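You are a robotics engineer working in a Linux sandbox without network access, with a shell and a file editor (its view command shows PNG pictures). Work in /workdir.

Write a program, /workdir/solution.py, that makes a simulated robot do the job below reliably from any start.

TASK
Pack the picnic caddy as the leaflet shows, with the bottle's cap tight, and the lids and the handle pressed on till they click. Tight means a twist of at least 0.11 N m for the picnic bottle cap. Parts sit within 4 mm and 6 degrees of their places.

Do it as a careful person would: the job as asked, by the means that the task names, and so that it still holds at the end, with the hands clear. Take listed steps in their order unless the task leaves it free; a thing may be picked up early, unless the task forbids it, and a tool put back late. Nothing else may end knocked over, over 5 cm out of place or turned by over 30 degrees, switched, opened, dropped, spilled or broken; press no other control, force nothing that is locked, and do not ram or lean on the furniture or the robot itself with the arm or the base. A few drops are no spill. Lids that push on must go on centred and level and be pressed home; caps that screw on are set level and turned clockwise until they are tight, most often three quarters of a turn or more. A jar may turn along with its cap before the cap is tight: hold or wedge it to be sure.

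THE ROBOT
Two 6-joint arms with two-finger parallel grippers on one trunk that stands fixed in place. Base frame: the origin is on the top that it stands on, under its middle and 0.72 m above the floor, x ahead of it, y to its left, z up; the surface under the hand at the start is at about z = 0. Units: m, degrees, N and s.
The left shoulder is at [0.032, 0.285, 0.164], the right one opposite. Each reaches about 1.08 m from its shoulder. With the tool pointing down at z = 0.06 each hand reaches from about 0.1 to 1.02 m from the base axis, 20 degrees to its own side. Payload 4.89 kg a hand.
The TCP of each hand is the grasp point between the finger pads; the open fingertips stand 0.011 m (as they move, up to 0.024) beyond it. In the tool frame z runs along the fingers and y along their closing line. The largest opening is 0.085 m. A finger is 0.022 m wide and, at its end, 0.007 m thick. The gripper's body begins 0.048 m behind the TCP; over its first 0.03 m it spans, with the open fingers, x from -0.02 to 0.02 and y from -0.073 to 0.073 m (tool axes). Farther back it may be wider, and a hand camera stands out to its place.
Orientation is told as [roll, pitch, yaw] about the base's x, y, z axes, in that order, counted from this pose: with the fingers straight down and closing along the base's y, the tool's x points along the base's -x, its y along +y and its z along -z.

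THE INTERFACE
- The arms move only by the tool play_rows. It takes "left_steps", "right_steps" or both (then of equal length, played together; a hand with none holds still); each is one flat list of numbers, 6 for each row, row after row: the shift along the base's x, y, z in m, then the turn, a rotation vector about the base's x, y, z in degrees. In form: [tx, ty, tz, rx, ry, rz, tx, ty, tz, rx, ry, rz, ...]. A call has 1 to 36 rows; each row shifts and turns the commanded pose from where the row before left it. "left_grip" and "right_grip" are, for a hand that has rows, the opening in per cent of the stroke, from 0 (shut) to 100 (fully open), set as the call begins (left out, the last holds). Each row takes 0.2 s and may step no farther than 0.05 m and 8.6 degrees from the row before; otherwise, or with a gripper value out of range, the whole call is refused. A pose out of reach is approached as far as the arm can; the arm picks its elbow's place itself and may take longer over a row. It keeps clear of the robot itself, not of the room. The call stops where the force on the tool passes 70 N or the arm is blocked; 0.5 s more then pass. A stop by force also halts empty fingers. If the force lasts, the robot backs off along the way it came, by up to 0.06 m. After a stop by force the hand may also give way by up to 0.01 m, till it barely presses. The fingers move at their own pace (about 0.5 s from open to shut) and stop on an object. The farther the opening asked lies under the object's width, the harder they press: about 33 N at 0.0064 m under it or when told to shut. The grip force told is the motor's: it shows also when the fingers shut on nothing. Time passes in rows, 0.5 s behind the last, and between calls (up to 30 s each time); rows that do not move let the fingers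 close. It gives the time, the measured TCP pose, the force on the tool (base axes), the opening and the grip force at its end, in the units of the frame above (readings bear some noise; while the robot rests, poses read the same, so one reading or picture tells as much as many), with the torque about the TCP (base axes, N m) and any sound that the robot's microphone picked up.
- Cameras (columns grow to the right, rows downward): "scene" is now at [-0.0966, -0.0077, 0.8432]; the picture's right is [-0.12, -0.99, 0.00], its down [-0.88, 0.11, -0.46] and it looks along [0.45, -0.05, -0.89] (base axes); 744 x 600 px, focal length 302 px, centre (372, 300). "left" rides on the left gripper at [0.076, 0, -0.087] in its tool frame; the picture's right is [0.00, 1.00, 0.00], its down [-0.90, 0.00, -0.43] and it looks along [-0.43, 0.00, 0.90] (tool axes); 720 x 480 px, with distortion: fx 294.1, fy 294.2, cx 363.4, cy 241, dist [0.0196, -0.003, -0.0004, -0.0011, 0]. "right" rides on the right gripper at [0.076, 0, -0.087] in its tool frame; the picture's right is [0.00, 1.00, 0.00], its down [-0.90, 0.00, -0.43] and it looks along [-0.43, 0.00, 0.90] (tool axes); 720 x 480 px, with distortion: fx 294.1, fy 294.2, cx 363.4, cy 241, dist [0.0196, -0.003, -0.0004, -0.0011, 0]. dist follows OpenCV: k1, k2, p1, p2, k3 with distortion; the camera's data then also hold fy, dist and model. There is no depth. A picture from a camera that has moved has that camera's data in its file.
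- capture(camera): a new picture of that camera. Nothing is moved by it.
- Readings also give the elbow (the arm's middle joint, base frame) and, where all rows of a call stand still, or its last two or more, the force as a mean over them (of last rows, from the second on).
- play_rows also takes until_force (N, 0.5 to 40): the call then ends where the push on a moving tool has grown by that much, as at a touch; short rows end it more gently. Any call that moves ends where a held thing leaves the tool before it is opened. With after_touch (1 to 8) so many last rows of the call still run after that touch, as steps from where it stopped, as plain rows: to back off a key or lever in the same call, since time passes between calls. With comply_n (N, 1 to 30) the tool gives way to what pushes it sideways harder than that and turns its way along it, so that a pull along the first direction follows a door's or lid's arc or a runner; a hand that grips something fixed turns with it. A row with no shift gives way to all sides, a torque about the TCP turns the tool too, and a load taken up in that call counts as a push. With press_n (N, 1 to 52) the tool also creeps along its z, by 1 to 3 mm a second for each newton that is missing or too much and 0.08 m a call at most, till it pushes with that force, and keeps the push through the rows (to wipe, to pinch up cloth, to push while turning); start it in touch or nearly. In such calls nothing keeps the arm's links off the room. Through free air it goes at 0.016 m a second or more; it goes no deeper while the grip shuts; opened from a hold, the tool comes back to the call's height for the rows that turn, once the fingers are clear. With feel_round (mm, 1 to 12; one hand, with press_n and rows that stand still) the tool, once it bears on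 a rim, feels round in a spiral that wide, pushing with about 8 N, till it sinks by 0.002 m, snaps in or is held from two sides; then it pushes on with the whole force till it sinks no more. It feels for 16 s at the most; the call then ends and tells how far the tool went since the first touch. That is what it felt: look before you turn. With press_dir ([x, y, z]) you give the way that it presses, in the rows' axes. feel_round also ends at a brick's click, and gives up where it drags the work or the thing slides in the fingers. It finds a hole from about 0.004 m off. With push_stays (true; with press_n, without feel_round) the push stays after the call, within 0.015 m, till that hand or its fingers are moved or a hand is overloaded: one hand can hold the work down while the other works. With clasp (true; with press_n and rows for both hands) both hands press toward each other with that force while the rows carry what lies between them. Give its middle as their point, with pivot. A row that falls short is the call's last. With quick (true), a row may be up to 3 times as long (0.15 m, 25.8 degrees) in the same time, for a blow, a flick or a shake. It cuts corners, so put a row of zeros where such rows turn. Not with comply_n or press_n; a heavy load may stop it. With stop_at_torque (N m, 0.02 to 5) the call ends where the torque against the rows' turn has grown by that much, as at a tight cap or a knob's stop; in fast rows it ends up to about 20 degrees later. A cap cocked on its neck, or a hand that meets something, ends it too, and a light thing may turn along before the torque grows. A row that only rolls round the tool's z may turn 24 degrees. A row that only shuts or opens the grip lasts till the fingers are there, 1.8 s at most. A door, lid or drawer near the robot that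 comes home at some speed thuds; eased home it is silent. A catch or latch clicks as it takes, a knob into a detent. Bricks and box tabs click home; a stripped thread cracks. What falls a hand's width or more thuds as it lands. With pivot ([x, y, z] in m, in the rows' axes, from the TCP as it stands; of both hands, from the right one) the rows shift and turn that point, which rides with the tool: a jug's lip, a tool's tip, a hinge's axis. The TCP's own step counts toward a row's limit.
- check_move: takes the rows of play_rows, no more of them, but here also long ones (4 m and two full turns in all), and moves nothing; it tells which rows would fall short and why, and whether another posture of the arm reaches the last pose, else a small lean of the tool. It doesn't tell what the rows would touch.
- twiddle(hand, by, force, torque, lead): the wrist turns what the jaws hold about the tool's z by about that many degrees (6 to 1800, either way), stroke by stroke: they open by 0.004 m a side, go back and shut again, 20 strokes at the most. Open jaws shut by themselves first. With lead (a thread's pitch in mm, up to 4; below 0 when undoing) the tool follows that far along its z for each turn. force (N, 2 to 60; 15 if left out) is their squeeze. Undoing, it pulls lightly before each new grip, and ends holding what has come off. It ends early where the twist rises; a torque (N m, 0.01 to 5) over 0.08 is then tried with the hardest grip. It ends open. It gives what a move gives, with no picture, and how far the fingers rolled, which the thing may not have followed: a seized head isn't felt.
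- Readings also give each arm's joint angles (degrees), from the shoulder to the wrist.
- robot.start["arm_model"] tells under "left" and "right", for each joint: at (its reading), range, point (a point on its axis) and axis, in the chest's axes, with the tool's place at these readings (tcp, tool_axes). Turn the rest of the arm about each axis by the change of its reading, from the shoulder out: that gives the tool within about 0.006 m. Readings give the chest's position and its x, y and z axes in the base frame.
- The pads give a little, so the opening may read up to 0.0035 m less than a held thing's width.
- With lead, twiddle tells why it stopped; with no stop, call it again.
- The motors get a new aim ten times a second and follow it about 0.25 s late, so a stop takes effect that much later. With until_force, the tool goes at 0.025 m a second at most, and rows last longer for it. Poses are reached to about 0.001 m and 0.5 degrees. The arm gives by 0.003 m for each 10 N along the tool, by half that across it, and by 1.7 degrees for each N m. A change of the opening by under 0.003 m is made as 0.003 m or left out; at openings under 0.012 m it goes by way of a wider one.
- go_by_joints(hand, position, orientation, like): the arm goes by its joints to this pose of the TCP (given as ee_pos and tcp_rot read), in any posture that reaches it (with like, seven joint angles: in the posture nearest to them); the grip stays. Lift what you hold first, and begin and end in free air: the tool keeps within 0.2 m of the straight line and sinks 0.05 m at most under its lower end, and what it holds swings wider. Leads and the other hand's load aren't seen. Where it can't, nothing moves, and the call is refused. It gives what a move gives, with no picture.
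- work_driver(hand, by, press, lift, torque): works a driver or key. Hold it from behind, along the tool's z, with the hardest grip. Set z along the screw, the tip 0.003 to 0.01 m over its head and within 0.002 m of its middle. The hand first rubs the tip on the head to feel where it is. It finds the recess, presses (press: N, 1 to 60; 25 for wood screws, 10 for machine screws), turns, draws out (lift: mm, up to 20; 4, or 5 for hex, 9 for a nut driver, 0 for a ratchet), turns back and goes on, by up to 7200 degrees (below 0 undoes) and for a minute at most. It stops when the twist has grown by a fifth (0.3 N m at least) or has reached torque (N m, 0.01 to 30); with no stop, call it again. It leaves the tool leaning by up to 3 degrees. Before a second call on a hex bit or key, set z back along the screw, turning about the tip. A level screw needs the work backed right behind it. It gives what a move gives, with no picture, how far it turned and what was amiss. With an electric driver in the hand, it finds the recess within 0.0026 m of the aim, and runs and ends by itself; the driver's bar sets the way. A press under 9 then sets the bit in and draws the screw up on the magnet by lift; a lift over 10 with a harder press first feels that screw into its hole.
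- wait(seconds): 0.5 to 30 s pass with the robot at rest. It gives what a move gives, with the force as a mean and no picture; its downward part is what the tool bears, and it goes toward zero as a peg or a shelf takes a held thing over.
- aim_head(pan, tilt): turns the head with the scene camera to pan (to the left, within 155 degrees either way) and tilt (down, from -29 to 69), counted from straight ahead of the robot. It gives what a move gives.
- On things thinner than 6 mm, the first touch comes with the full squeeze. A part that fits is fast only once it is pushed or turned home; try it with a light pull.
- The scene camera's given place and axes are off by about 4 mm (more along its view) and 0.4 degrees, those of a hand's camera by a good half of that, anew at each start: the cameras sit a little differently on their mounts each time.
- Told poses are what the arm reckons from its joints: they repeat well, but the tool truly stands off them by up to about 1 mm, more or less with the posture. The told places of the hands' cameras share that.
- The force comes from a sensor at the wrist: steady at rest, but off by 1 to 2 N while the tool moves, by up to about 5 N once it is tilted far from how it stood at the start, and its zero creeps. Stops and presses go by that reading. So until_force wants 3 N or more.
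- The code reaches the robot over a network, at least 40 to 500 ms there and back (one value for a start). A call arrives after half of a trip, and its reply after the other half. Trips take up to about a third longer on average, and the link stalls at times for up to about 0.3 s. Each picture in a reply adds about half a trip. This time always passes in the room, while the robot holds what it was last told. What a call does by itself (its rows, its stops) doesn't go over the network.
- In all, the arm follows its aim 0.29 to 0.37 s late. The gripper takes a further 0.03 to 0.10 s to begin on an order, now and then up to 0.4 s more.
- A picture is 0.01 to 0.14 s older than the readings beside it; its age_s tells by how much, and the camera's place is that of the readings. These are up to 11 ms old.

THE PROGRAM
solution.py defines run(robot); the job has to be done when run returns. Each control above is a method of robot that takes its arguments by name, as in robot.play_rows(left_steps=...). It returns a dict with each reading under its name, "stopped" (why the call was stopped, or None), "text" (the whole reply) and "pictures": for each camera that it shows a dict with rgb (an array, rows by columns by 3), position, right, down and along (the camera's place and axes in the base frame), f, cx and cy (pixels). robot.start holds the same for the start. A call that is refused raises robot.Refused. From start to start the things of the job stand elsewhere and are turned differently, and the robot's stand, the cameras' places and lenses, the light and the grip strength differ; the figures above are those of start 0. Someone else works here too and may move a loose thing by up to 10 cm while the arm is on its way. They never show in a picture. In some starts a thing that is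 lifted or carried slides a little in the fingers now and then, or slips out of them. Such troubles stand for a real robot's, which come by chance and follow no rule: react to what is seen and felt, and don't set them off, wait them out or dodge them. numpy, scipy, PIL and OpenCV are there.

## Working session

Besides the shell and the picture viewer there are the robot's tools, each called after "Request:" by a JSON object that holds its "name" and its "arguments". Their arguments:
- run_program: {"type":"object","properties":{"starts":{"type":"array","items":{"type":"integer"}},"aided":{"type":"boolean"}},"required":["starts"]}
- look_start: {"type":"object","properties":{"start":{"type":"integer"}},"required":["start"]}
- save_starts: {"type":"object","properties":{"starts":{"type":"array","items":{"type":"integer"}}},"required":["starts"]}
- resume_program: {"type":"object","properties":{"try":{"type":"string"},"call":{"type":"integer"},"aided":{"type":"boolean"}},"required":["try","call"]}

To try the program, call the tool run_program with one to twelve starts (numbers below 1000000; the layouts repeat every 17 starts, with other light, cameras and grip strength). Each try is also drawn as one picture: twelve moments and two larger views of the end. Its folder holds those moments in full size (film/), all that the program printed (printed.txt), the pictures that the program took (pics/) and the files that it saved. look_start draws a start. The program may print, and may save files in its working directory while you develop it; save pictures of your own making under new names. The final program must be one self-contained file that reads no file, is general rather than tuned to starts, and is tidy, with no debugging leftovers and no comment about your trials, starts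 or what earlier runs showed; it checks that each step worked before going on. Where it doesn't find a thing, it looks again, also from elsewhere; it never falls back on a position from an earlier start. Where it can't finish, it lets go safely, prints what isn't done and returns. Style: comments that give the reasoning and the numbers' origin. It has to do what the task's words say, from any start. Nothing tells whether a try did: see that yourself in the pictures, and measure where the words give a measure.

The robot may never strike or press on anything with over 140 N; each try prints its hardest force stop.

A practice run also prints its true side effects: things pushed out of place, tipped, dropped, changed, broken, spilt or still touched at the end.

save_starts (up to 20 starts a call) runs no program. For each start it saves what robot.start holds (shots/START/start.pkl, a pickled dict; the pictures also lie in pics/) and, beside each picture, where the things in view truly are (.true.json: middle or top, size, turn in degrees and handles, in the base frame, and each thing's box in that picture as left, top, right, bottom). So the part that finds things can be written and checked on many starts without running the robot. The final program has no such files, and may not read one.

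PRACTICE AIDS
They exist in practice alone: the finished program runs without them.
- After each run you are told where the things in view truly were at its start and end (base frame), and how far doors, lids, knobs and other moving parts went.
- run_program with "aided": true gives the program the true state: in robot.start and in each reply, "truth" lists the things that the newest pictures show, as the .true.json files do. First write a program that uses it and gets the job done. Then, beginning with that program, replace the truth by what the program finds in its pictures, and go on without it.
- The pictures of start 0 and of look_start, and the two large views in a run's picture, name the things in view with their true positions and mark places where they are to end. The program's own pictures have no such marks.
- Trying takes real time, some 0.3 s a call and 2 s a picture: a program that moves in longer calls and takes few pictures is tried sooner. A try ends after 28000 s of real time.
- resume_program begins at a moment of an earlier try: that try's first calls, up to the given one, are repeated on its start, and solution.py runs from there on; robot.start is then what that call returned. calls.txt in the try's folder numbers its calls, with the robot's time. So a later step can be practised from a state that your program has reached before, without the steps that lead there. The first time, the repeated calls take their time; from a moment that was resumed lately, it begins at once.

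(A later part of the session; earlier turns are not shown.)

View /tmp/a.png

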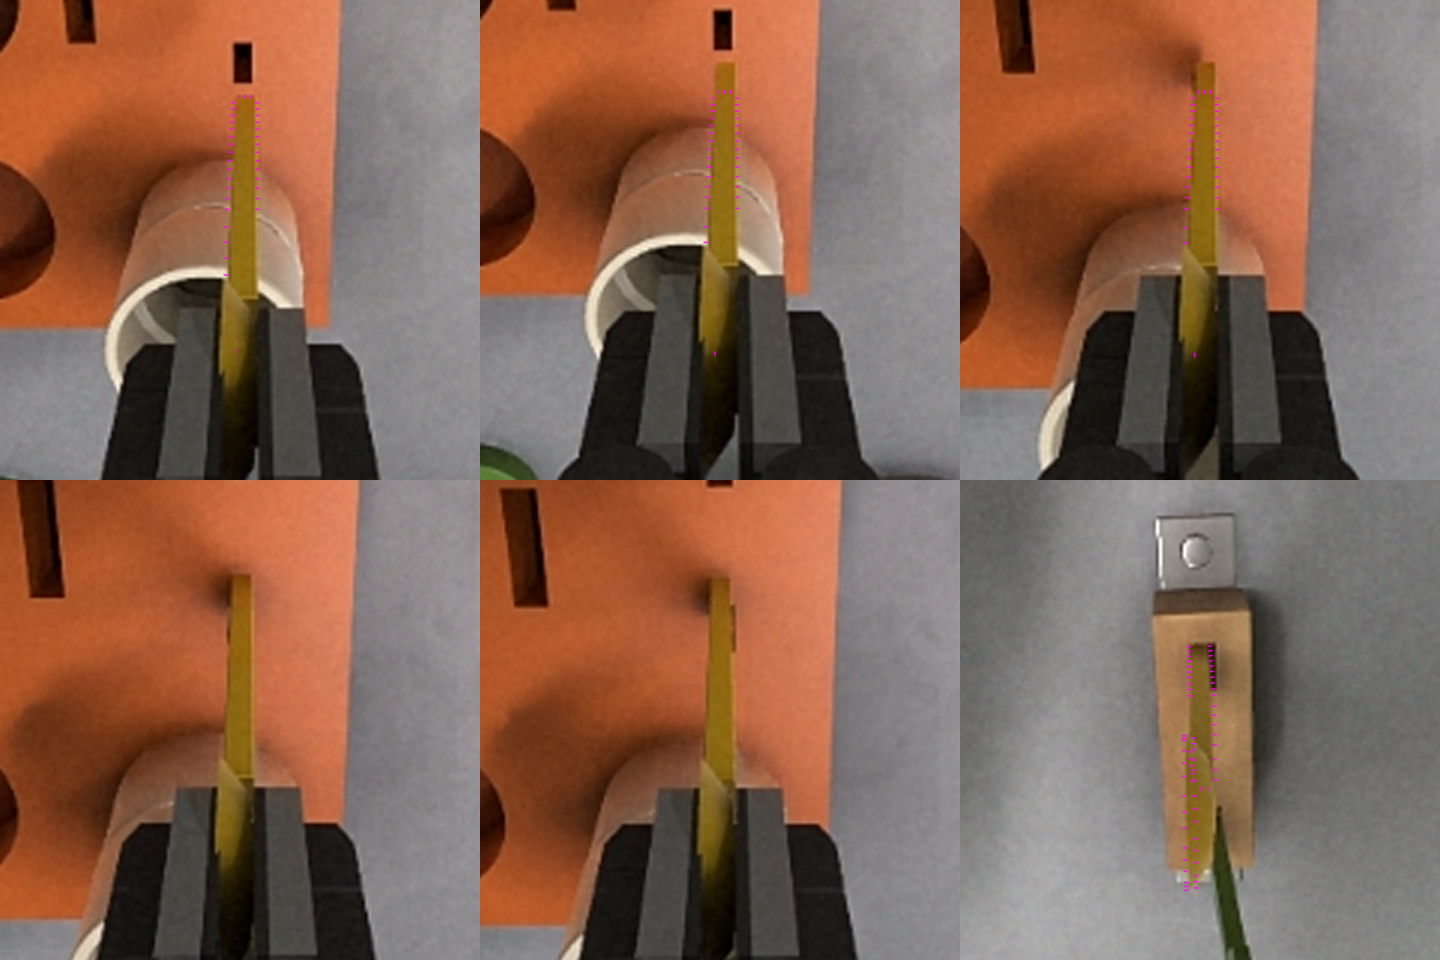

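```bash
cd /workdir && wc -l src/*.py && cat src/00_head.py src/10_kin.py src/20_parts.py
```

```text
   13 src/00_head.py
  131 src/10_kin.py
  124 src/20_parts.py
  171 src/30_room.py
  148 src/40_plan.py
  316 src/50_see.py
  109 src/60_find.py
  104 src/70_arms.py
  179 src/80_table.py
  143 src/85_handle.py
  115 src/90_job.py
 1553 total
"""Pack the picnic caddy as its leaflet shows."""
import collections
import copy
import functools
import itertools

import cv2
import numpy as np
from scipy.spatial.transform import Rotation

MM = 0.001


# ======================================================================================
# Arm geometry
# ======================================================================================
# Lengths are read off robot.start["arm_model"]. They are given for the right arm; the left
# one is its mirror image in y and has the same joint readings. Angles are in degrees.
ARM_BASE = np.array([0.06, -0.42, 0.164])  # where the first two joint axes cross
UPPER_ARM, FOREARM = 0.425, 0.392
SHOULDER_OUT, ELBOW_BACK, WRIST_OUT = 0.138, 0.131, 0.127  # steps along the second joint's axis
WRIST_DROP, WRIST_TO_TCP = 0.100, 0.2422
# The told ranges less a few degrees; the elbow and the fifth joint are also kept away from
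# the stretched postures, in which the arm could not follow straight rows.
JOINT_LOW = np.array([-160.0, -80.0, 14.0, -55.0, 15.0, -171.0])
JOINT_HIGH = np.array([160.0, 105.0, 160.0, 260.0, 165.0, 171.0])
HANDS = ("left", "right")
OTHER = {"left": "right", "right": "left"}
MIRROR = {"left": np.array([1.0, -1.0, 1.0]), "right": np.ones(3)}
UP = np.array([0.0, 0.0, 1.0])
TOOL_DOWN = np.diag([-1.0, 1.0, -1.0])  # the tool's axes at roll = pitch = yaw = 0
STROKE = 0.085
CAMERA_PLACE = np.array([0.076, 0.0, -0.087])  # in the tool's frame


def rot_z(degrees):
    return Rotation.from_euler("z", degrees, degrees=True).as_matrix()


def rot_y(degrees):
    return Rotation.from_euler("y", degrees, degrees=True).as_matrix()


def frame(position=(0, 0, 0), axes=np.eye(3)):
    """A pose as a 4 x 4 matrix."""
    pose = np.eye(4)
    pose[:3, :3], pose[:3, 3] = axes, position
    return pose


def shifted(pose, shift):
    """The pose moved along the base's axes."""
    return frame(pose[:3, 3] + shift, pose[:3, :3])


def apply(pose, points):
    return np.asarray(points) @ pose[:3, :3].T + pose[:3, 3]


def yaw_of(pose):
    return np.degrees(np.arctan2(pose[1, 0], pose[0, 0]))


def lean_of(pose):
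    """Angle between a part's axis and the vertical."""
    return np.degrees(np.arccos(np.clip(pose[2, 2], -1, 1)))


def wrap(degrees):
    return (degrees + 180.0) % 360.0 - 180.0


def unit(vectors):
    return vectors / np.maximum(np.linalg.norm(vectors, axis=-1, keepdims=True), 1e-12)


def arm_chain(hand, joints):
    """For rows of joint angles: the tool poses, and the links as capsules (ends, radii)."""
    q = np.radians(np.atleast_2d(joints))
    sin, cos = np.sin(q), np.cos(q)
    zero = np.zeros(len(q))
    ahead = np.stack([cos[:, 0], sin[:, 0], zero], 1)
    side = np.stack([-sin[:, 0], cos[:, 0], zero], 1)

    def leaning(angle):
        return np.sin(angle)[:, None] * ahead + np.cos(angle)[:, None] * UP

    base = ARM_BASE + 0 * ahead
    shoulder = base + SHOULDER_OUT * side
    elbow = shoulder + UPPER_ARM * leaning(q[:, 1])
    forearm = elbow - ELBOW_BACK * side
    wrist1 = forearm + FOREARM * leaning(q[:, 1] + q[:, 2])
    wrist2 = wrist1 + WRIST_OUT * side
    pitch = q[:, 1] + q[:, 2] - q[:, 3]
    out = leaning(pitch + np.pi / 2)
    wrist3 = wrist2 + WRIST_DROP * out
    z = -sin[:, 4:5] * leaning(pitch) + cos[:, 4:5] * side
    x = -cos[:, 5:6] * out - sin[:, 5:6] * np.cross(z, out)
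    mirror = MIRROR[hand]
    poses = np.tile(np.eye(4), (len(q), 1, 1))
    poses[:, :3, :3] = np.stack([x, np.cross(z, x), z], 2) * mirror[:, None] * mirror
    poses[:, :3, 3] = (wrist3 + WRIST_TO_TCP * z) * mirror
    links = [(base - 0.16 * UP, base + 0.01 * UP), (base, shoulder + 0.02 * side), (shoulder, elbow),
             (elbow + 0.02 * side, forearm), (forearm, wrist1), (wrist1 - 0.02 * side, wrist2),
             (wrist2 - 0.02 * out, wrist3), (wrist3 - 0.02 * z, wrist3 + 0.13 * z)]
    return poses, np.array(links).transpose(2, 0, 1, 3) * mirror


# Radii of the links in arm_chain's order (column, shoulder, upper arm, elbow, forearm and the
# three wrist housings), measured in the cameras' pictures.
LINK_RADII = np.array([0.070, 0.062, 0.055, 0.062, 0.044, 0.042, 0.042, 0.040])


def solve_joints(hand, poses):
    """Joint angles (elbow up) for tool poses, and whether each is within reach and range."""
    poses = np.reshape(poses, (-1, 4, 4))
    mirror = MIRROR[hand]
    x, z = poses[:, :3, 0] * mirror, poses[:, :3, 2] * mirror
    wrist3 = poses[:, :3, 3] * mirror - WRIST_TO_TCP * z - ARM_BASE
    offset = SHOULDER_OUT - ELBOW_BACK + WRIST_OUT
    radius = np.hypot(wrist3[:, 0], wrist3[:, 1])
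    q1 = np.arctan2(wrist3[:, 1], wrist3[:, 0]) - np.arcsin(offset / np.maximum(radius, offset))
    ahead = np.stack([np.cos(q1), np.sin(q1), 0 * q1], 1)
    side = np.cross(UP, ahead)
    q5 = np.arccos(np.clip((z * side).sum(1), -1, 1))
    pitch = np.arctan2(-(z * ahead).sum(1), -z[:, 2])
    out = np.cos(pitch)[:, None] * ahead - np.sin(pitch)[:, None] * UP
    wrist2 = wrist3 - WRIST_DROP * out
    far, high = (wrist2 * ahead).sum(1), wrist2[:, 2]
    bend = (far ** 2 + high ** 2 - UPPER_ARM ** 2 - FOREARM ** 2) / (2 * UPPER_ARM * FOREARM)
    q3 = np.arccos(np.clip(bend, -1, 1))
    q2 = np.arctan2(far, high) - np.arctan2(FOREARM * np.sin(q3), UPPER_ARM + FOREARM * np.cos(q3))
    q6 = np.arctan2(-(x * np.cross(z, out)).sum(1), -(x * out).sum(1))
    joints = np.degrees(np.stack([q1, q2, q3, q2 + q3 - pitch, q5, q6], 1))
    joints[:, 0] = wrap(joints[:, 0])
    # Close to the first joint's axis a short step of the tool asks for a wide swing of the arm.
    reachable = (radius > offset + 0.03) & ((joints > JOINT_LOW) & (joints < JOINT_HIGH)).all(1)
    return joints, reachable


def tip_reach(opening):
    """How far the fingertips stand beyond the TCP. They swing on 57.5 mm links, which gives
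    the told 11 mm when open and 24 mm when shut."""
    return np.sqrt(0.0575 ** 2 - (0.037 - (STROKE - opening) / 2) ** 2) - 0.033


# ======================================================================================
# The things of the job
# ======================================================================================
class Solid:
    """A round or a square solid, given by sections (half x, half y, height) and its y, in mm."""

    def __init__(self, is_round, sections, y=0.0):
        self.is_round, self.offset = is_round, np.array([0, y * MM, 0])
        self.half_x, self.half_y, self.z = np.array(sections, float).T * MM

    def distance(self, points):
        x, y, z = np.moveaxis(points - self.offset, -1, 0)
        half_x = np.interp(z, self.z, self.half_x)
        if self.is_round:
            beyond = [np.hypot(x, y) - half_x]
        else:
            beyond = [abs(x) - half_x, abs(y) - np.interp(z, self.z, self.half_y)]
        beyond = np.array(beyond + [np.maximum(self.z[0] - z, z - self.z[-1])])
        return np.linalg.norm(np.maximum(beyond, 0), axis=0) + np.minimum(beyond.max(0), 0)

    def skin(self):
        """Points on the solid's sides, at most 12 mm apart in height."""
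        z = np.linspace(self.z[0], self.z[-1], int(np.ptp(self.z) / 0.012) + 2)
        angles = np.radians(np.arange(0, 360, 22.5))
        ring = np.stack([np.cos(angles), np.sin(angles)], 1)
        if not self.is_round:
            ring /= abs(ring).max(1, keepdims=True)
        half = np.stack([np.interp(z, self.z, self.half_x), np.interp(z, self.z, self.half_y)], 1)
        return np.c_[(half[:, None] * ring).reshape(-1, 2), np.repeat(z, len(ring))] + self.offset


class Loop:
    """A round bar bent to a rectangle with round corners, upright along x. The sizes (mm) are
    those of the bar's middle line, and the bar's radius."""

    is_round = False

    def __init__(self, half_x, bottom, top, corner, radius):
        self.middle, self.corner, self.radius = (bottom + top) / 2 * MM * UP, corner * MM, radius * MM
        self.inner = np.array([half_x - corner, (top - bottom) / 2 - corner]) * MM
        self.z = np.array([bottom - radius, top + radius]) * MM
        angles = np.radians(np.arange(5, 366, 10))
        out = np.stack([np.cos(angles), np.sin(angles)], 1)
        arcs = self.inner * np.sign(out) + self.corner * out
        run = np.r_[0, np.cumsum(np.linalg.norm(np.diff(arcs, axis=0), axis=1))]
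        x, z = (np.interp(np.arange(40) / 40 * run[-1], run, values) for values in arcs.T)
        self.line = np.stack([x, 0 * x, z], 1) + self.middle
        self.tangents = unit(np.roll(self.line, -1, axis=0) - np.roll(self.line, 1, axis=0))

    def distance(self, points):
        beyond = abs(points - self.middle)[..., ::2] - self.inner
        aside = np.linalg.norm(np.maximum(beyond, 0), axis=-1) + np.minimum(beyond.max(-1), 0) - self.corner
        return np.hypot(aside, points[..., 1]) - self.radius

    def skin(self):
        across = np.array([0.0, 1.0, 0.0])
        return np.vstack([self.line + self.radius * out for out in (across, -across, np.cross(self.tangents, across))])


def lathe(*profile):
    return Solid(True, [(radius, radius, z) for radius, z in profile])


def block(half_x, half_y, bottom, top):
    return Solid(False, [(half_x, half_y, bottom), (half_x, half_y, top)])


# Shapes in mm, measured in close pictures. A thing's origin is the middle of its foot; flat
# parts are wide along their x.
SHAPES = {
    "caddy": [block(120, 80, 0, 36)],
    "bottle": [lathe((28, 0), (28, 120), (16, 145), (16, 166))],
    "cap": [lathe((20.5, 0), (20.5, 21))],
    "beaker": [lathe((23.3, 0), (23.3, 30)), lathe((27, 30), (27, 68))],
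    "small tub": [lathe((21, 0), (21, 50))],
    "medium tub": [lathe((24, 0), (24, 60))],
    "large tub": [lathe((27, 0), (27, 70))],
    "small lid": [lathe((24.5, 0), (24.5, 13))],
    "medium lid": [lathe((27.5, 0), (27.5, 13))],
    "large lid": [lathe((30.5, 0), (30.5, 13))],
    "fork": [Solid(False, [(6, 2.5, 0), (6, 2.5, 70), (4, 2, 94), (12, 2, 104), (10.7, 1.2, 136)])],
    "spoon": [Solid(False, [(6, 2.5, 0), (6, 2.5, 70), (4, 2, 98)]),
              Solid(False, [(4, 0.5, 98), (11, 0.5, 105), (14, 0.5, 117), (11, 0.5, 130), (4, 0.5, 137)], y=-3)],
    "handle": [block(14, 3.5, 0, 152), block(21, 12, 26, 30), Loop(44, 158, 195, 12, 5.5)],
    "rack": [block(27, 16, 0, 29)],  # the wood round one flat part's slot
    "leaflet": [Solid(False, [(210, 96.5, 0), (210, 3, 265)])],
    "gift box": [block(125, 85, 0, 210)],
    "wall": [block(10, 1500, 0, 1500)],
}
SIZES = ("small", "medium", "large")
TUBS = tuple(size + " tub" for size in SIZES)
LIDS = tuple(size + " lid" for size in SIZES)
FLAT = ("fork", "spoon", "handle")

# The caddy's x runs to the right of the leaflet's view from above, its y to the back.
# Wells are (x, y, radius) and slots (x, y, half x, half y), measured on the caddy's top.
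WELLS = {"bottle": (-80, 40, 29.0), "beaker": (80, 40, 24.4), "small tub": (-80, -43, 22.1),
         "medium tub": (0, -43, 25.1), "large tub": (80, -43, 28.1)}
SLOTS = {"fork": (-22, 50, 6.5, 3.03), "spoon": (22, 50, 6.5, 3.03), "handle": (0, 0, 15.5, 4.35)}
CADDY_TOP, WELL_FLOOR = 0.036, 0.006


class Thing:
    def __init__(self, kind, pose):
        self.kind, self.pose, self.shape = kind, pose, SHAPES[kind]
        self.is_round = self.shape[0].is_round
        self.height = self.shape[-1].z[-1]
        self.skin = np.vstack([solid.skin() for solid in self.shape])
        self.bound = np.linalg.norm(self.skin - self.height / 2 * UP, axis=1).max()

    @property
    def middle(self):
        return apply(self.pose, self.height / 2 * UP)

    def distance(self, points, far=0.1):
        """Signed distance of points from the thing; beyond far it is not worked out."""
        result = np.full(points.shape[:-1], far)
        near = ((points - self.middle) ** 2).sum(-1) < (self.bound + far) ** 2
        if near.any():
            local = (points[near] - self.pose[:3, 3]) @ self.pose[:3, :3]
            result[near] = np.min([solid.distance(local) for solid in self.shape], 0)
        return result
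```

```bash
cd /workdir && cat src/30_room.py src/40_plan.py
```

```text
# ======================================================================================
# Clearance and paths
# ======================================================================================
def box_points(x, y, z):
    """Points on the surface of a box (ranges in m), at most 14 mm apart."""
    axes = [np.linspace(low, high, int((high - low) / 0.014) + 2) for low, high in (x, y, z)]
    grid = np.stack(np.meshgrid(*axes), -1).reshape(-1, 3)
    return grid[((grid == grid.min(0)) | (grid == grid.max(0))).any(1)]


def gripper_boxes(opening):
    """The gripper as boxes in the tool's frame: those of the two pads, then all the others.
    The task's figures are completed by pictures of one hand taken with the other."""
    face, tip = opening / 2, tip_reach(opening)
    span = 0.063 + 0.012 * opening / STROKE

    def both_sides(x, y, z):
        return [(x, y, z), (x, (-y[1], -y[0]), z)]

    pads = (both_sides((-0.011, 0.011), (face, face + 0.007), (tip - 0.006, tip))
            + both_sides((-0.011, 0.011), (face, face + 0.013), (tip - 0.038, tip - 0.006)))
    rest = both_sides((-0.02, 0.02), (face, face + 0.033), (tip - 0.062, tip - 0.038))  # knuckles
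    rest += [((-0.02, 0.02), (-span, span), (-0.09, tip - 0.062)),  # links and palm
             ((0.065, 0.105), (-0.021, 0.021), (-0.117, -0.078)),  # camera
             ((-0.058, -0.03), (-0.017, 0.017), (-0.122, -0.082))]  # box across from the camera
    return pads, rest


@functools.lru_cache(maxsize=64)
def gripper_points(opening):
    return [np.vstack([box_points(*box) for box in boxes]) for boxes in gripper_boxes(opening)]


def along_links(links):
    """Middles and radii of balls that fill an arm's links, from the shoulder on."""
    counts = {1: 5, 2: 10, 3: 5, 4: 11, 5: 5, 6: 4, 7: 6}  # enough for a ball every 40 to 50 mm
    index = np.repeat(list(counts), list(counts.values()))
    share = np.concatenate([np.linspace(0, 1, n) for n in counts.values()])[:, None]
    return links[:, index, 0] * (1 - share) + links[:, index, 1] * share, LINK_RADII[index], index


def capsule_distance(points, ends, radius):
    """Distance of points (N x P x 3) from a capsule, or from one capsule for each N."""
    start, axis = ends[..., None, 0, :], ends[..., None, 1, :] - ends[..., None, 0, :]
    offset = points - start
    share = np.clip((offset * axis).sum(-1) / (axis * axis).sum(-1), 0, 1)
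    return np.linalg.norm(offset - share[..., None] * axis, axis=-1) - radius


# The robot's own head post as capsules: foot, bracket, pole and head.
POST = [(np.array(ends), radius) for ends, radius in (
    ([[0, 0, 0], [0, 0, 0.04]], 0.052), ([[-0.12, 0, 0.09], [0.05, 0, 0.09]], 0.033),
    ([[-0.012, 0, 0.1], [-0.165, 0, 0.79]], 0.022), ([[-0.17, 0, 0.85], [-0.12, 0, 0.85]], 0.09))]


def arm_capsules(hand, joints):
    """An idle arm as capsules; fat ones stand for its gripper and camera."""
    poses, links = arm_chain(hand, joints)
    gripper = [([[0, -0.045, -0.06], [0, 0.045, -0.06]], 0.04), ([[0, -0.04, 0], [0, 0.04, 0]], 0.025),
               ([[-0.04, 0, -0.1], [0.085, 0, -0.1]], 0.033)]
    return list(zip(links[0], LINK_RADII)) + [(apply(poses[0], ends), radius) for ends, radius in gripper]


def carried(poses, points):
    """Points of the tool's frame in the base frame, for each of the poses."""
    return points @ poses[:, :3, :3].transpose(0, 2, 1) + poses[:, None, :3, 3]


class Sweep:
    """Judges postures of one arm: with this opening and load, among these things and capsules."""

    # What the models may be off by: the pads are known best, the arms' housings worst.
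    HAND_DOUBT, ARM_DOUBT, ROBOT_DOUBT = 0.003, 0.008, 0.012
    AMPLE = 0.025  # more room than this earns nothing
    CRUISE = 0.09  # hands and loads cross over the tallest tub, in case someone has moved it

    def __init__(self, hand, things, capsules, opening=STROKE, load=None):
        self.hand, self.things, self.capsules, self.load = hand, things, capsules, load
        self.pads, self.body = gripper_points(round(opening, 3))

    def slack(self, joints):
        """Spare room (N x 5) of the pads, the rest of the hand, the arm and the load among the
        things, and of all these against the robot itself."""
        poses, links = arm_chain(self.hand, joints)
        balls, radii, index = along_links(links)
        pads, body = carried(poses, self.pads), carried(poses, self.body)
        load = pads if self.load is None else carried(poses, self.load)
        groups = [(pads, 0.0), (body, self.HAND_DOUBT), (balls, radii + self.ARM_DOUBT), (load, 0.0)]
        slack = np.full((len(poses), 5), self.AMPLE)
        for column, (points, size) in enumerate(groups):
            for thing in self.things:
                gaps = thing.distance(points, np.max(size) + self.AMPLE) - size
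                slack[:, column] = np.minimum(slack[:, column], gaps.min(1))
        for column in (1, 2):
            points, size = groups[column]
            slack[:, column] = np.minimum(slack[:, column], (points[..., 2] - size).min(1))
        # Pads and loads work right at the table, so for them it only counts once they are in it.
        for column in (0, 3):
            lowest = groups[column][0][..., 2].min(1)
            slack[:, column] = np.where(lowest < 0.0015, lowest - 0.0015, slack[:, column])
        hand = np.concatenate([pads[:, ::3], body[:, ::2], load[:, ::5]], 1)
        points = np.concatenate([hand, balls], 1)
        sizes = np.r_[np.zeros(hand.shape[1]), radii]
        gaps = [(capsule_distance(points, *capsule) - sizes).min(1) for capsule in self.capsules]
        outer = np.r_[np.ones(hand.shape[1], bool), index >= 6]  # what can meet the arm's own links
        for link in range(3):
            gaps.append((capsule_distance(points[:, outer], links[:, link], LINK_RADII[link]) - sizes[outer]).min(1))
        gaps.append(capsule_distance(hand, links[:, 4], LINK_RADII[4]).min(1))
        slack[:, 4] = np.minimum(np.min(gaps, 0) - self.ROBOT_DOUBT, self.AMPLE)
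        return slack

    def strain(self, joints):
        """For each posture 0 with ample room, growing as it shrinks, infinite with none."""
        slack = self.slack(joints)
        return np.where(slack.min(1) > 0, ((1 - slack / self.AMPLE) ** 2).sum(1), np.inf)

    def route(self, start, goal, vias=()):
        """A path of joint angles from start to goal, or None: straight up, across by the joints
        and straight down. Low ones are preferred, since a load then has least to fall."""
        ends = arm_chain(self.hand, [start, goal])[0]
        hanging = np.vstack([self.pads, self.body] + ([] if self.load is None else [self.load]))
        lowest = self.CRUISE + (ends[:, 2, 3] - carried(ends, hanging)[..., 2].min(1)).max()
        least = np.minimum(self.slack([start, goal]).min(0), 0) - 0.001  # it may begin in a tight spot
        for via in [()] + [(joints,) for joints in vias]:
            best, best_cost = None, np.inf
            for height in max(lowest, ends[:, 2, 3].min()) + np.arange(0, 0.42, 0.05):
                (up, up_ok), (down, down_ok) = (solve_joints(self.hand, upright_line(end, height)) for end in ends)
                if not (up_ok[1:].all() and down_ok[1:].all()):
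                    break
                up[0], down[0] = start, goal
                path = fine_path(self.hand, np.vstack([up, *via, down[::-1]]))
                cost = len(path) / 100
                if cost > best_cost:
                    break
                slack = self.slack(path)
                cost += ((1 - slack / self.AMPLE) ** 2).sum() / 20
                if cost < best_cost and (slack > least).all():
                    best, best_cost = path, cost
            if best is not None:
                return best
        return None


def upright_line(pose, height):
    """Poses from this one straight up to that height."""
    rise = max(height - pose[2, 3], 0.0)
    return np.array([shifted(pose, step * UP) for step in np.linspace(0, rise, int(np.ceil(rise / 0.03)) + 1)])


def fine_path(hand, corners):
    """Joint angles along straight lines between the corners, so close together that the tool
    and the wrist step by about 15 mm or 5 degrees at most."""
    poses, links = arm_chain(hand, corners)
    path = [corners[0]]
    for i, (start, end) in enumerate(itertools.pairwise(corners)):
        swing = np.radians(abs(end - start)[0]) * np.linalg.norm(links[i:i + 2, 7, 0] - links[0, 0, 1], axis=1).max()
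        shift = np.linalg.norm(poses[i + 1, :3, 3] - poses[i, :3, 3])
        count = int(np.ceil(max(max(swing, shift) / 0.015, abs(end - start).max() / 5, 1)))
        path.extend(np.linspace(start, end, count + 1)[1:])


def posture(hand_turn, reach, height, roll=0.0):
    """Joint angles with the first and the last joint as given and the tool pointing down, so far
    out from the arm's base and so high."""
    offset = SHOULDER_OUT - ELBOW_BACK + WRIST_OUT
    joints = solve_joints("right", frame([ARM_BASE[0] + reach, ARM_BASE[1] + offset, height], TOOL_DOWN))[0][0]
    joints[0], joints[5] = hand_turn, roll
    return joints


# ======================================================================================
# Choosing a hand and a grip
# ======================================================================================
class Grip:
    """A way to hold a part: where it is so wide (mm), with the pads' lowest corner so high on it
    (mm), the tool leaning about the closing line (above 0: the camera's side sinks)."""

    def __init__(self, width, low, lean, spins, cost):
        self.width, self.low, self.lean, self.spins = width * MM, low * MM, lean, spins
        self.cost = cost + abs(lean) / (25 if lean > 0 else 18)  # plumb is best, and sees best
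        self.approach = min(self.width + 0.022, STROKE)
        self.release = min(self.width + 0.012, STROKE)

    def tool(self, spin):
        """The tool's pose in the part's frame: the part's axis passes 8 mm behind the fingertips."""
        axes = rot_z(spin) @ rot_y(-self.lean) @ TOOL_DOWN
        lean = np.radians(self.lean)
        touch = (self.low + 0.008 * np.cos(lean) + 0.011 * abs(np.sin(lean))) * UP
        return frame(touch - (tip_reach(self.width - 0.002) - 0.008) * axes[:, 2], axes)


def grips(width, low, leans, spins=np.arange(0, 360, 10), cost=0.0):
    return [Grip(width, low, lean, spins, cost) for lean in sorted({*leans, *(-lean for lean in leans)})]


# Parts are taken near their top, so that the pads stay over the caddy when they are home. The
# grips at 45 degrees also serve to stand a part up that lies on its side.
GRIPS = {
    "bottle": grips(32, 147, (0, 20, 40)) + grips(56, 88, (45, 60), cost=0.5),
    "cap": grips(41, 5, (0, 15, 30, 45)),
    "beaker": grips(54, 46, (0, 20, 45)),
    "small tub": grips(42, 36, (0, 20, 45)),
    "medium tub": grips(48, 42, (0, 20, 45)),
    "large tub": grips(54, 50, (0, 20, 45)),
    "small lid": grips(49, 3, (0, 15, 30)),
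    "medium lid": grips(55, 3, (0, 15, 30)),
    "large lid": grips(61, 3, (0, 15, 30)),
    "fork": grips(4, 108, (0, 10, 20, 30), (0, 180)),
    "spoon": grips(6, 106, (0, 10, 20, 30), (0, 180)),
    "handle": grips(11.5, 184, (0, 10, 20, 30), (0, 180)),
}
HOVER = 0.055  # over a grip: the fingertips clear the part by 30 mm and the camera sees all of it


class Plan:
    """One hand's tool poses at the part and at its goal, and the paths that lead there."""

    def __init__(self, part, hand, grip, pick, place, cost):
        self.part, self.hand, self.grip, self.pick, self.place, self.cost = part, hand, grip, pick, place, cost
        self.park = self.approach = None  # filled in by find_paths


def pose_strain(hand, things, capsules, poses, stages):
    """The worst strain of each tool pose over stages of (height above it, opening)."""
    total = np.zeros(len(poses))
    for rise, opening in stages:
        live = np.flatnonzero(np.isfinite(total))
        joints, reachable = solve_joints(hand, [shifted(pose, rise * UP) for pose in poses[live]])
        total[live[~reachable]] = np.inf
        if reachable.any():
            strain = Sweep(hand, things, capsules, opening).strain(joints[reachable])
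            # Spare range on every joint leaves room for the corrections that a close look asks for.
            spare = np.minimum(joints - JOINT_LOW, JOINT_HIGH - joints)[reachable].min(1)
            strain += np.maximum(1 - spare / 12, 0)
            total[live[reachable]] = np.maximum(total[live[reachable]], strain)
    return total


def foot_is_hidden(part, tool, things):
    """Whether the camera of a hand that holds a flat part cannot see the edges of its foot."""
    stem = part.shape[0]
    edges = np.array([[1, 0, 0], [-1, 0, 0]]) * stem.half_x[0]
    return hidden(apply(part.pose, edges), apply(tool, CAMERA_PLACE), things + [part]).all()


def transfer_plans(things, part, goal, rise, choices=None):
    """The ways to take the part to the goal pose, which it enters from so high above, with one
    of the choices of grip; the best come first."""
    others = [thing for thing in things if thing is not part]
    plans = []
    for hand, grip in itertools.product(HANDS, choices or GRIPS[part.kind]):
        if lean_of(part.pose) > 45 > abs(grip.lean):
            continue
        tools = np.array([grip.tool(spin) for spin in grip.spins])
        picks, places = part.pose @ tools, goal @ tools
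        fixed = POST + arm_capsules(OTHER[hand], np.zeros(6))[:1]  # of the other arm, just its column
        pick_strain = pose_strain(hand, others, fixed, picks, [(0, grip.approach), (0, grip.width), (HOVER, STROKE)])
        if np.isinf(pick_strain).all():
            continue
        place_strain = pose_strain(hand, others, fixed, places, [(0, grip.release), (rise, grip.width)])
        if part.is_round:  # its turn about its own axis is free, so each end takes its best
            pairs = itertools.product(spread_best(pick_strain), spread_best(place_strain))
        else:  # the slots leave half a millimetre, so the foot has to be steered by sight
            pairs = zip(range(len(tools)), range(len(tools)))
            waiting = Thing(part.kind, shifted(goal, 0.04 * UP))
            place_strain += [1.5 * foot_is_hidden(waiting, waiting.pose @ tool, others) for tool in tools]
        for i, j in pairs:
            # A short reach makes for a stiff and true arm, and leaves the other one in peace.
            reach = sum(np.linalg.norm(pose[:2, 3] - (ARM_BASE * MIRROR[hand])[:2]) for pose in (picks[i], places[j]))
            cost = pick_strain[i] + place_strain[j] + grip.cost + reach
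            plans.append(Plan(part, hand, grip, picks[i], places[j], cost))
    return sorted((plan for plan in plans if np.isfinite(plan.cost)), key=lambda plan: plan.cost)


def smoothed(strain):
    """The strain of each spin with a little of its neighbours', which favours the middle of a free range."""
    return strain + 0.1 * sum(np.roll(np.minimum(strain, 4), step) for step in (-2, -1, 1, 2))


def spread_best(strain):
    """The best of 36 spins, and the best that is at least 60 degrees from it."""
    score = smoothed(strain)
    first = score.argmin()
    far = abs(wrap(10.0 * (np.arange(len(score)) - first))) >= 60
    return first, np.where(far, score, np.inf).argmin()


PARK_REACH, PARK_HEIGHT = 0.2, 0.7  # an idle hand waits folded up, above the other arm's wrist
DETOURS = [posture(turn, reach, height) for reach, height in ((0.4, 0.45), (0.25, 0.6)) for turn in (0, 40, -40)]


def find_paths(plan, things, joints, rise):
    """Fills in the path that takes the other arm out of the way and the one to the hover over
    the part. Tells whether there are such paths, and one from there on to the goal."""
    part, hand, idle, grip = plan.part, plan.hand, OTHER[plan.hand], plan.grip
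    others = [thing for thing in things if thing is not part]
    stops = [shifted(plan.pick, HOVER * UP), plan.pick, shifted(plan.place, rise * UP), plan.place]
    stops = solve_joints(hand, stops)[0]
    load = apply(np.linalg.inv(plan.pick) @ part.pose, part.skin)
    turn, roll = joints[idle][[0, 5]]
    parks = [posture(to, PARK_REACH, PARK_HEIGHT, roll) for to in np.r_[turn, np.arange(-110, 50, 15)]]
    costs = [Sweep(hand, [], arm_capsules(idle, park), grip.approach).strain(stops).max()
             + Sweep(idle, things, POST).strain([park])[0] + abs(park[0] - turn) / 400
             + max(park[0] + 20, 0) / 100 for park in parks]  # turned outward it is least in the way
    for index in np.argsort(costs)[:4]:
        if np.isinf(costs[index]):
            break
        capsules = POST + arm_capsules(idle, parks[index])
        plan.park = Sweep(idle, things, POST + arm_capsules(hand, joints[hand])).route(joints[idle], parks[index])
        if plan.park is None:
            continue
        plan.approach = Sweep(hand, things, capsules).route(joints[hand], stops[0], DETOURS)
        if plan.approach is not None and Sweep(hand, others, capsules, grip.width, load).route(
                stops[0], stops[2], DETOURS) is not None:
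            return True
    return False
```

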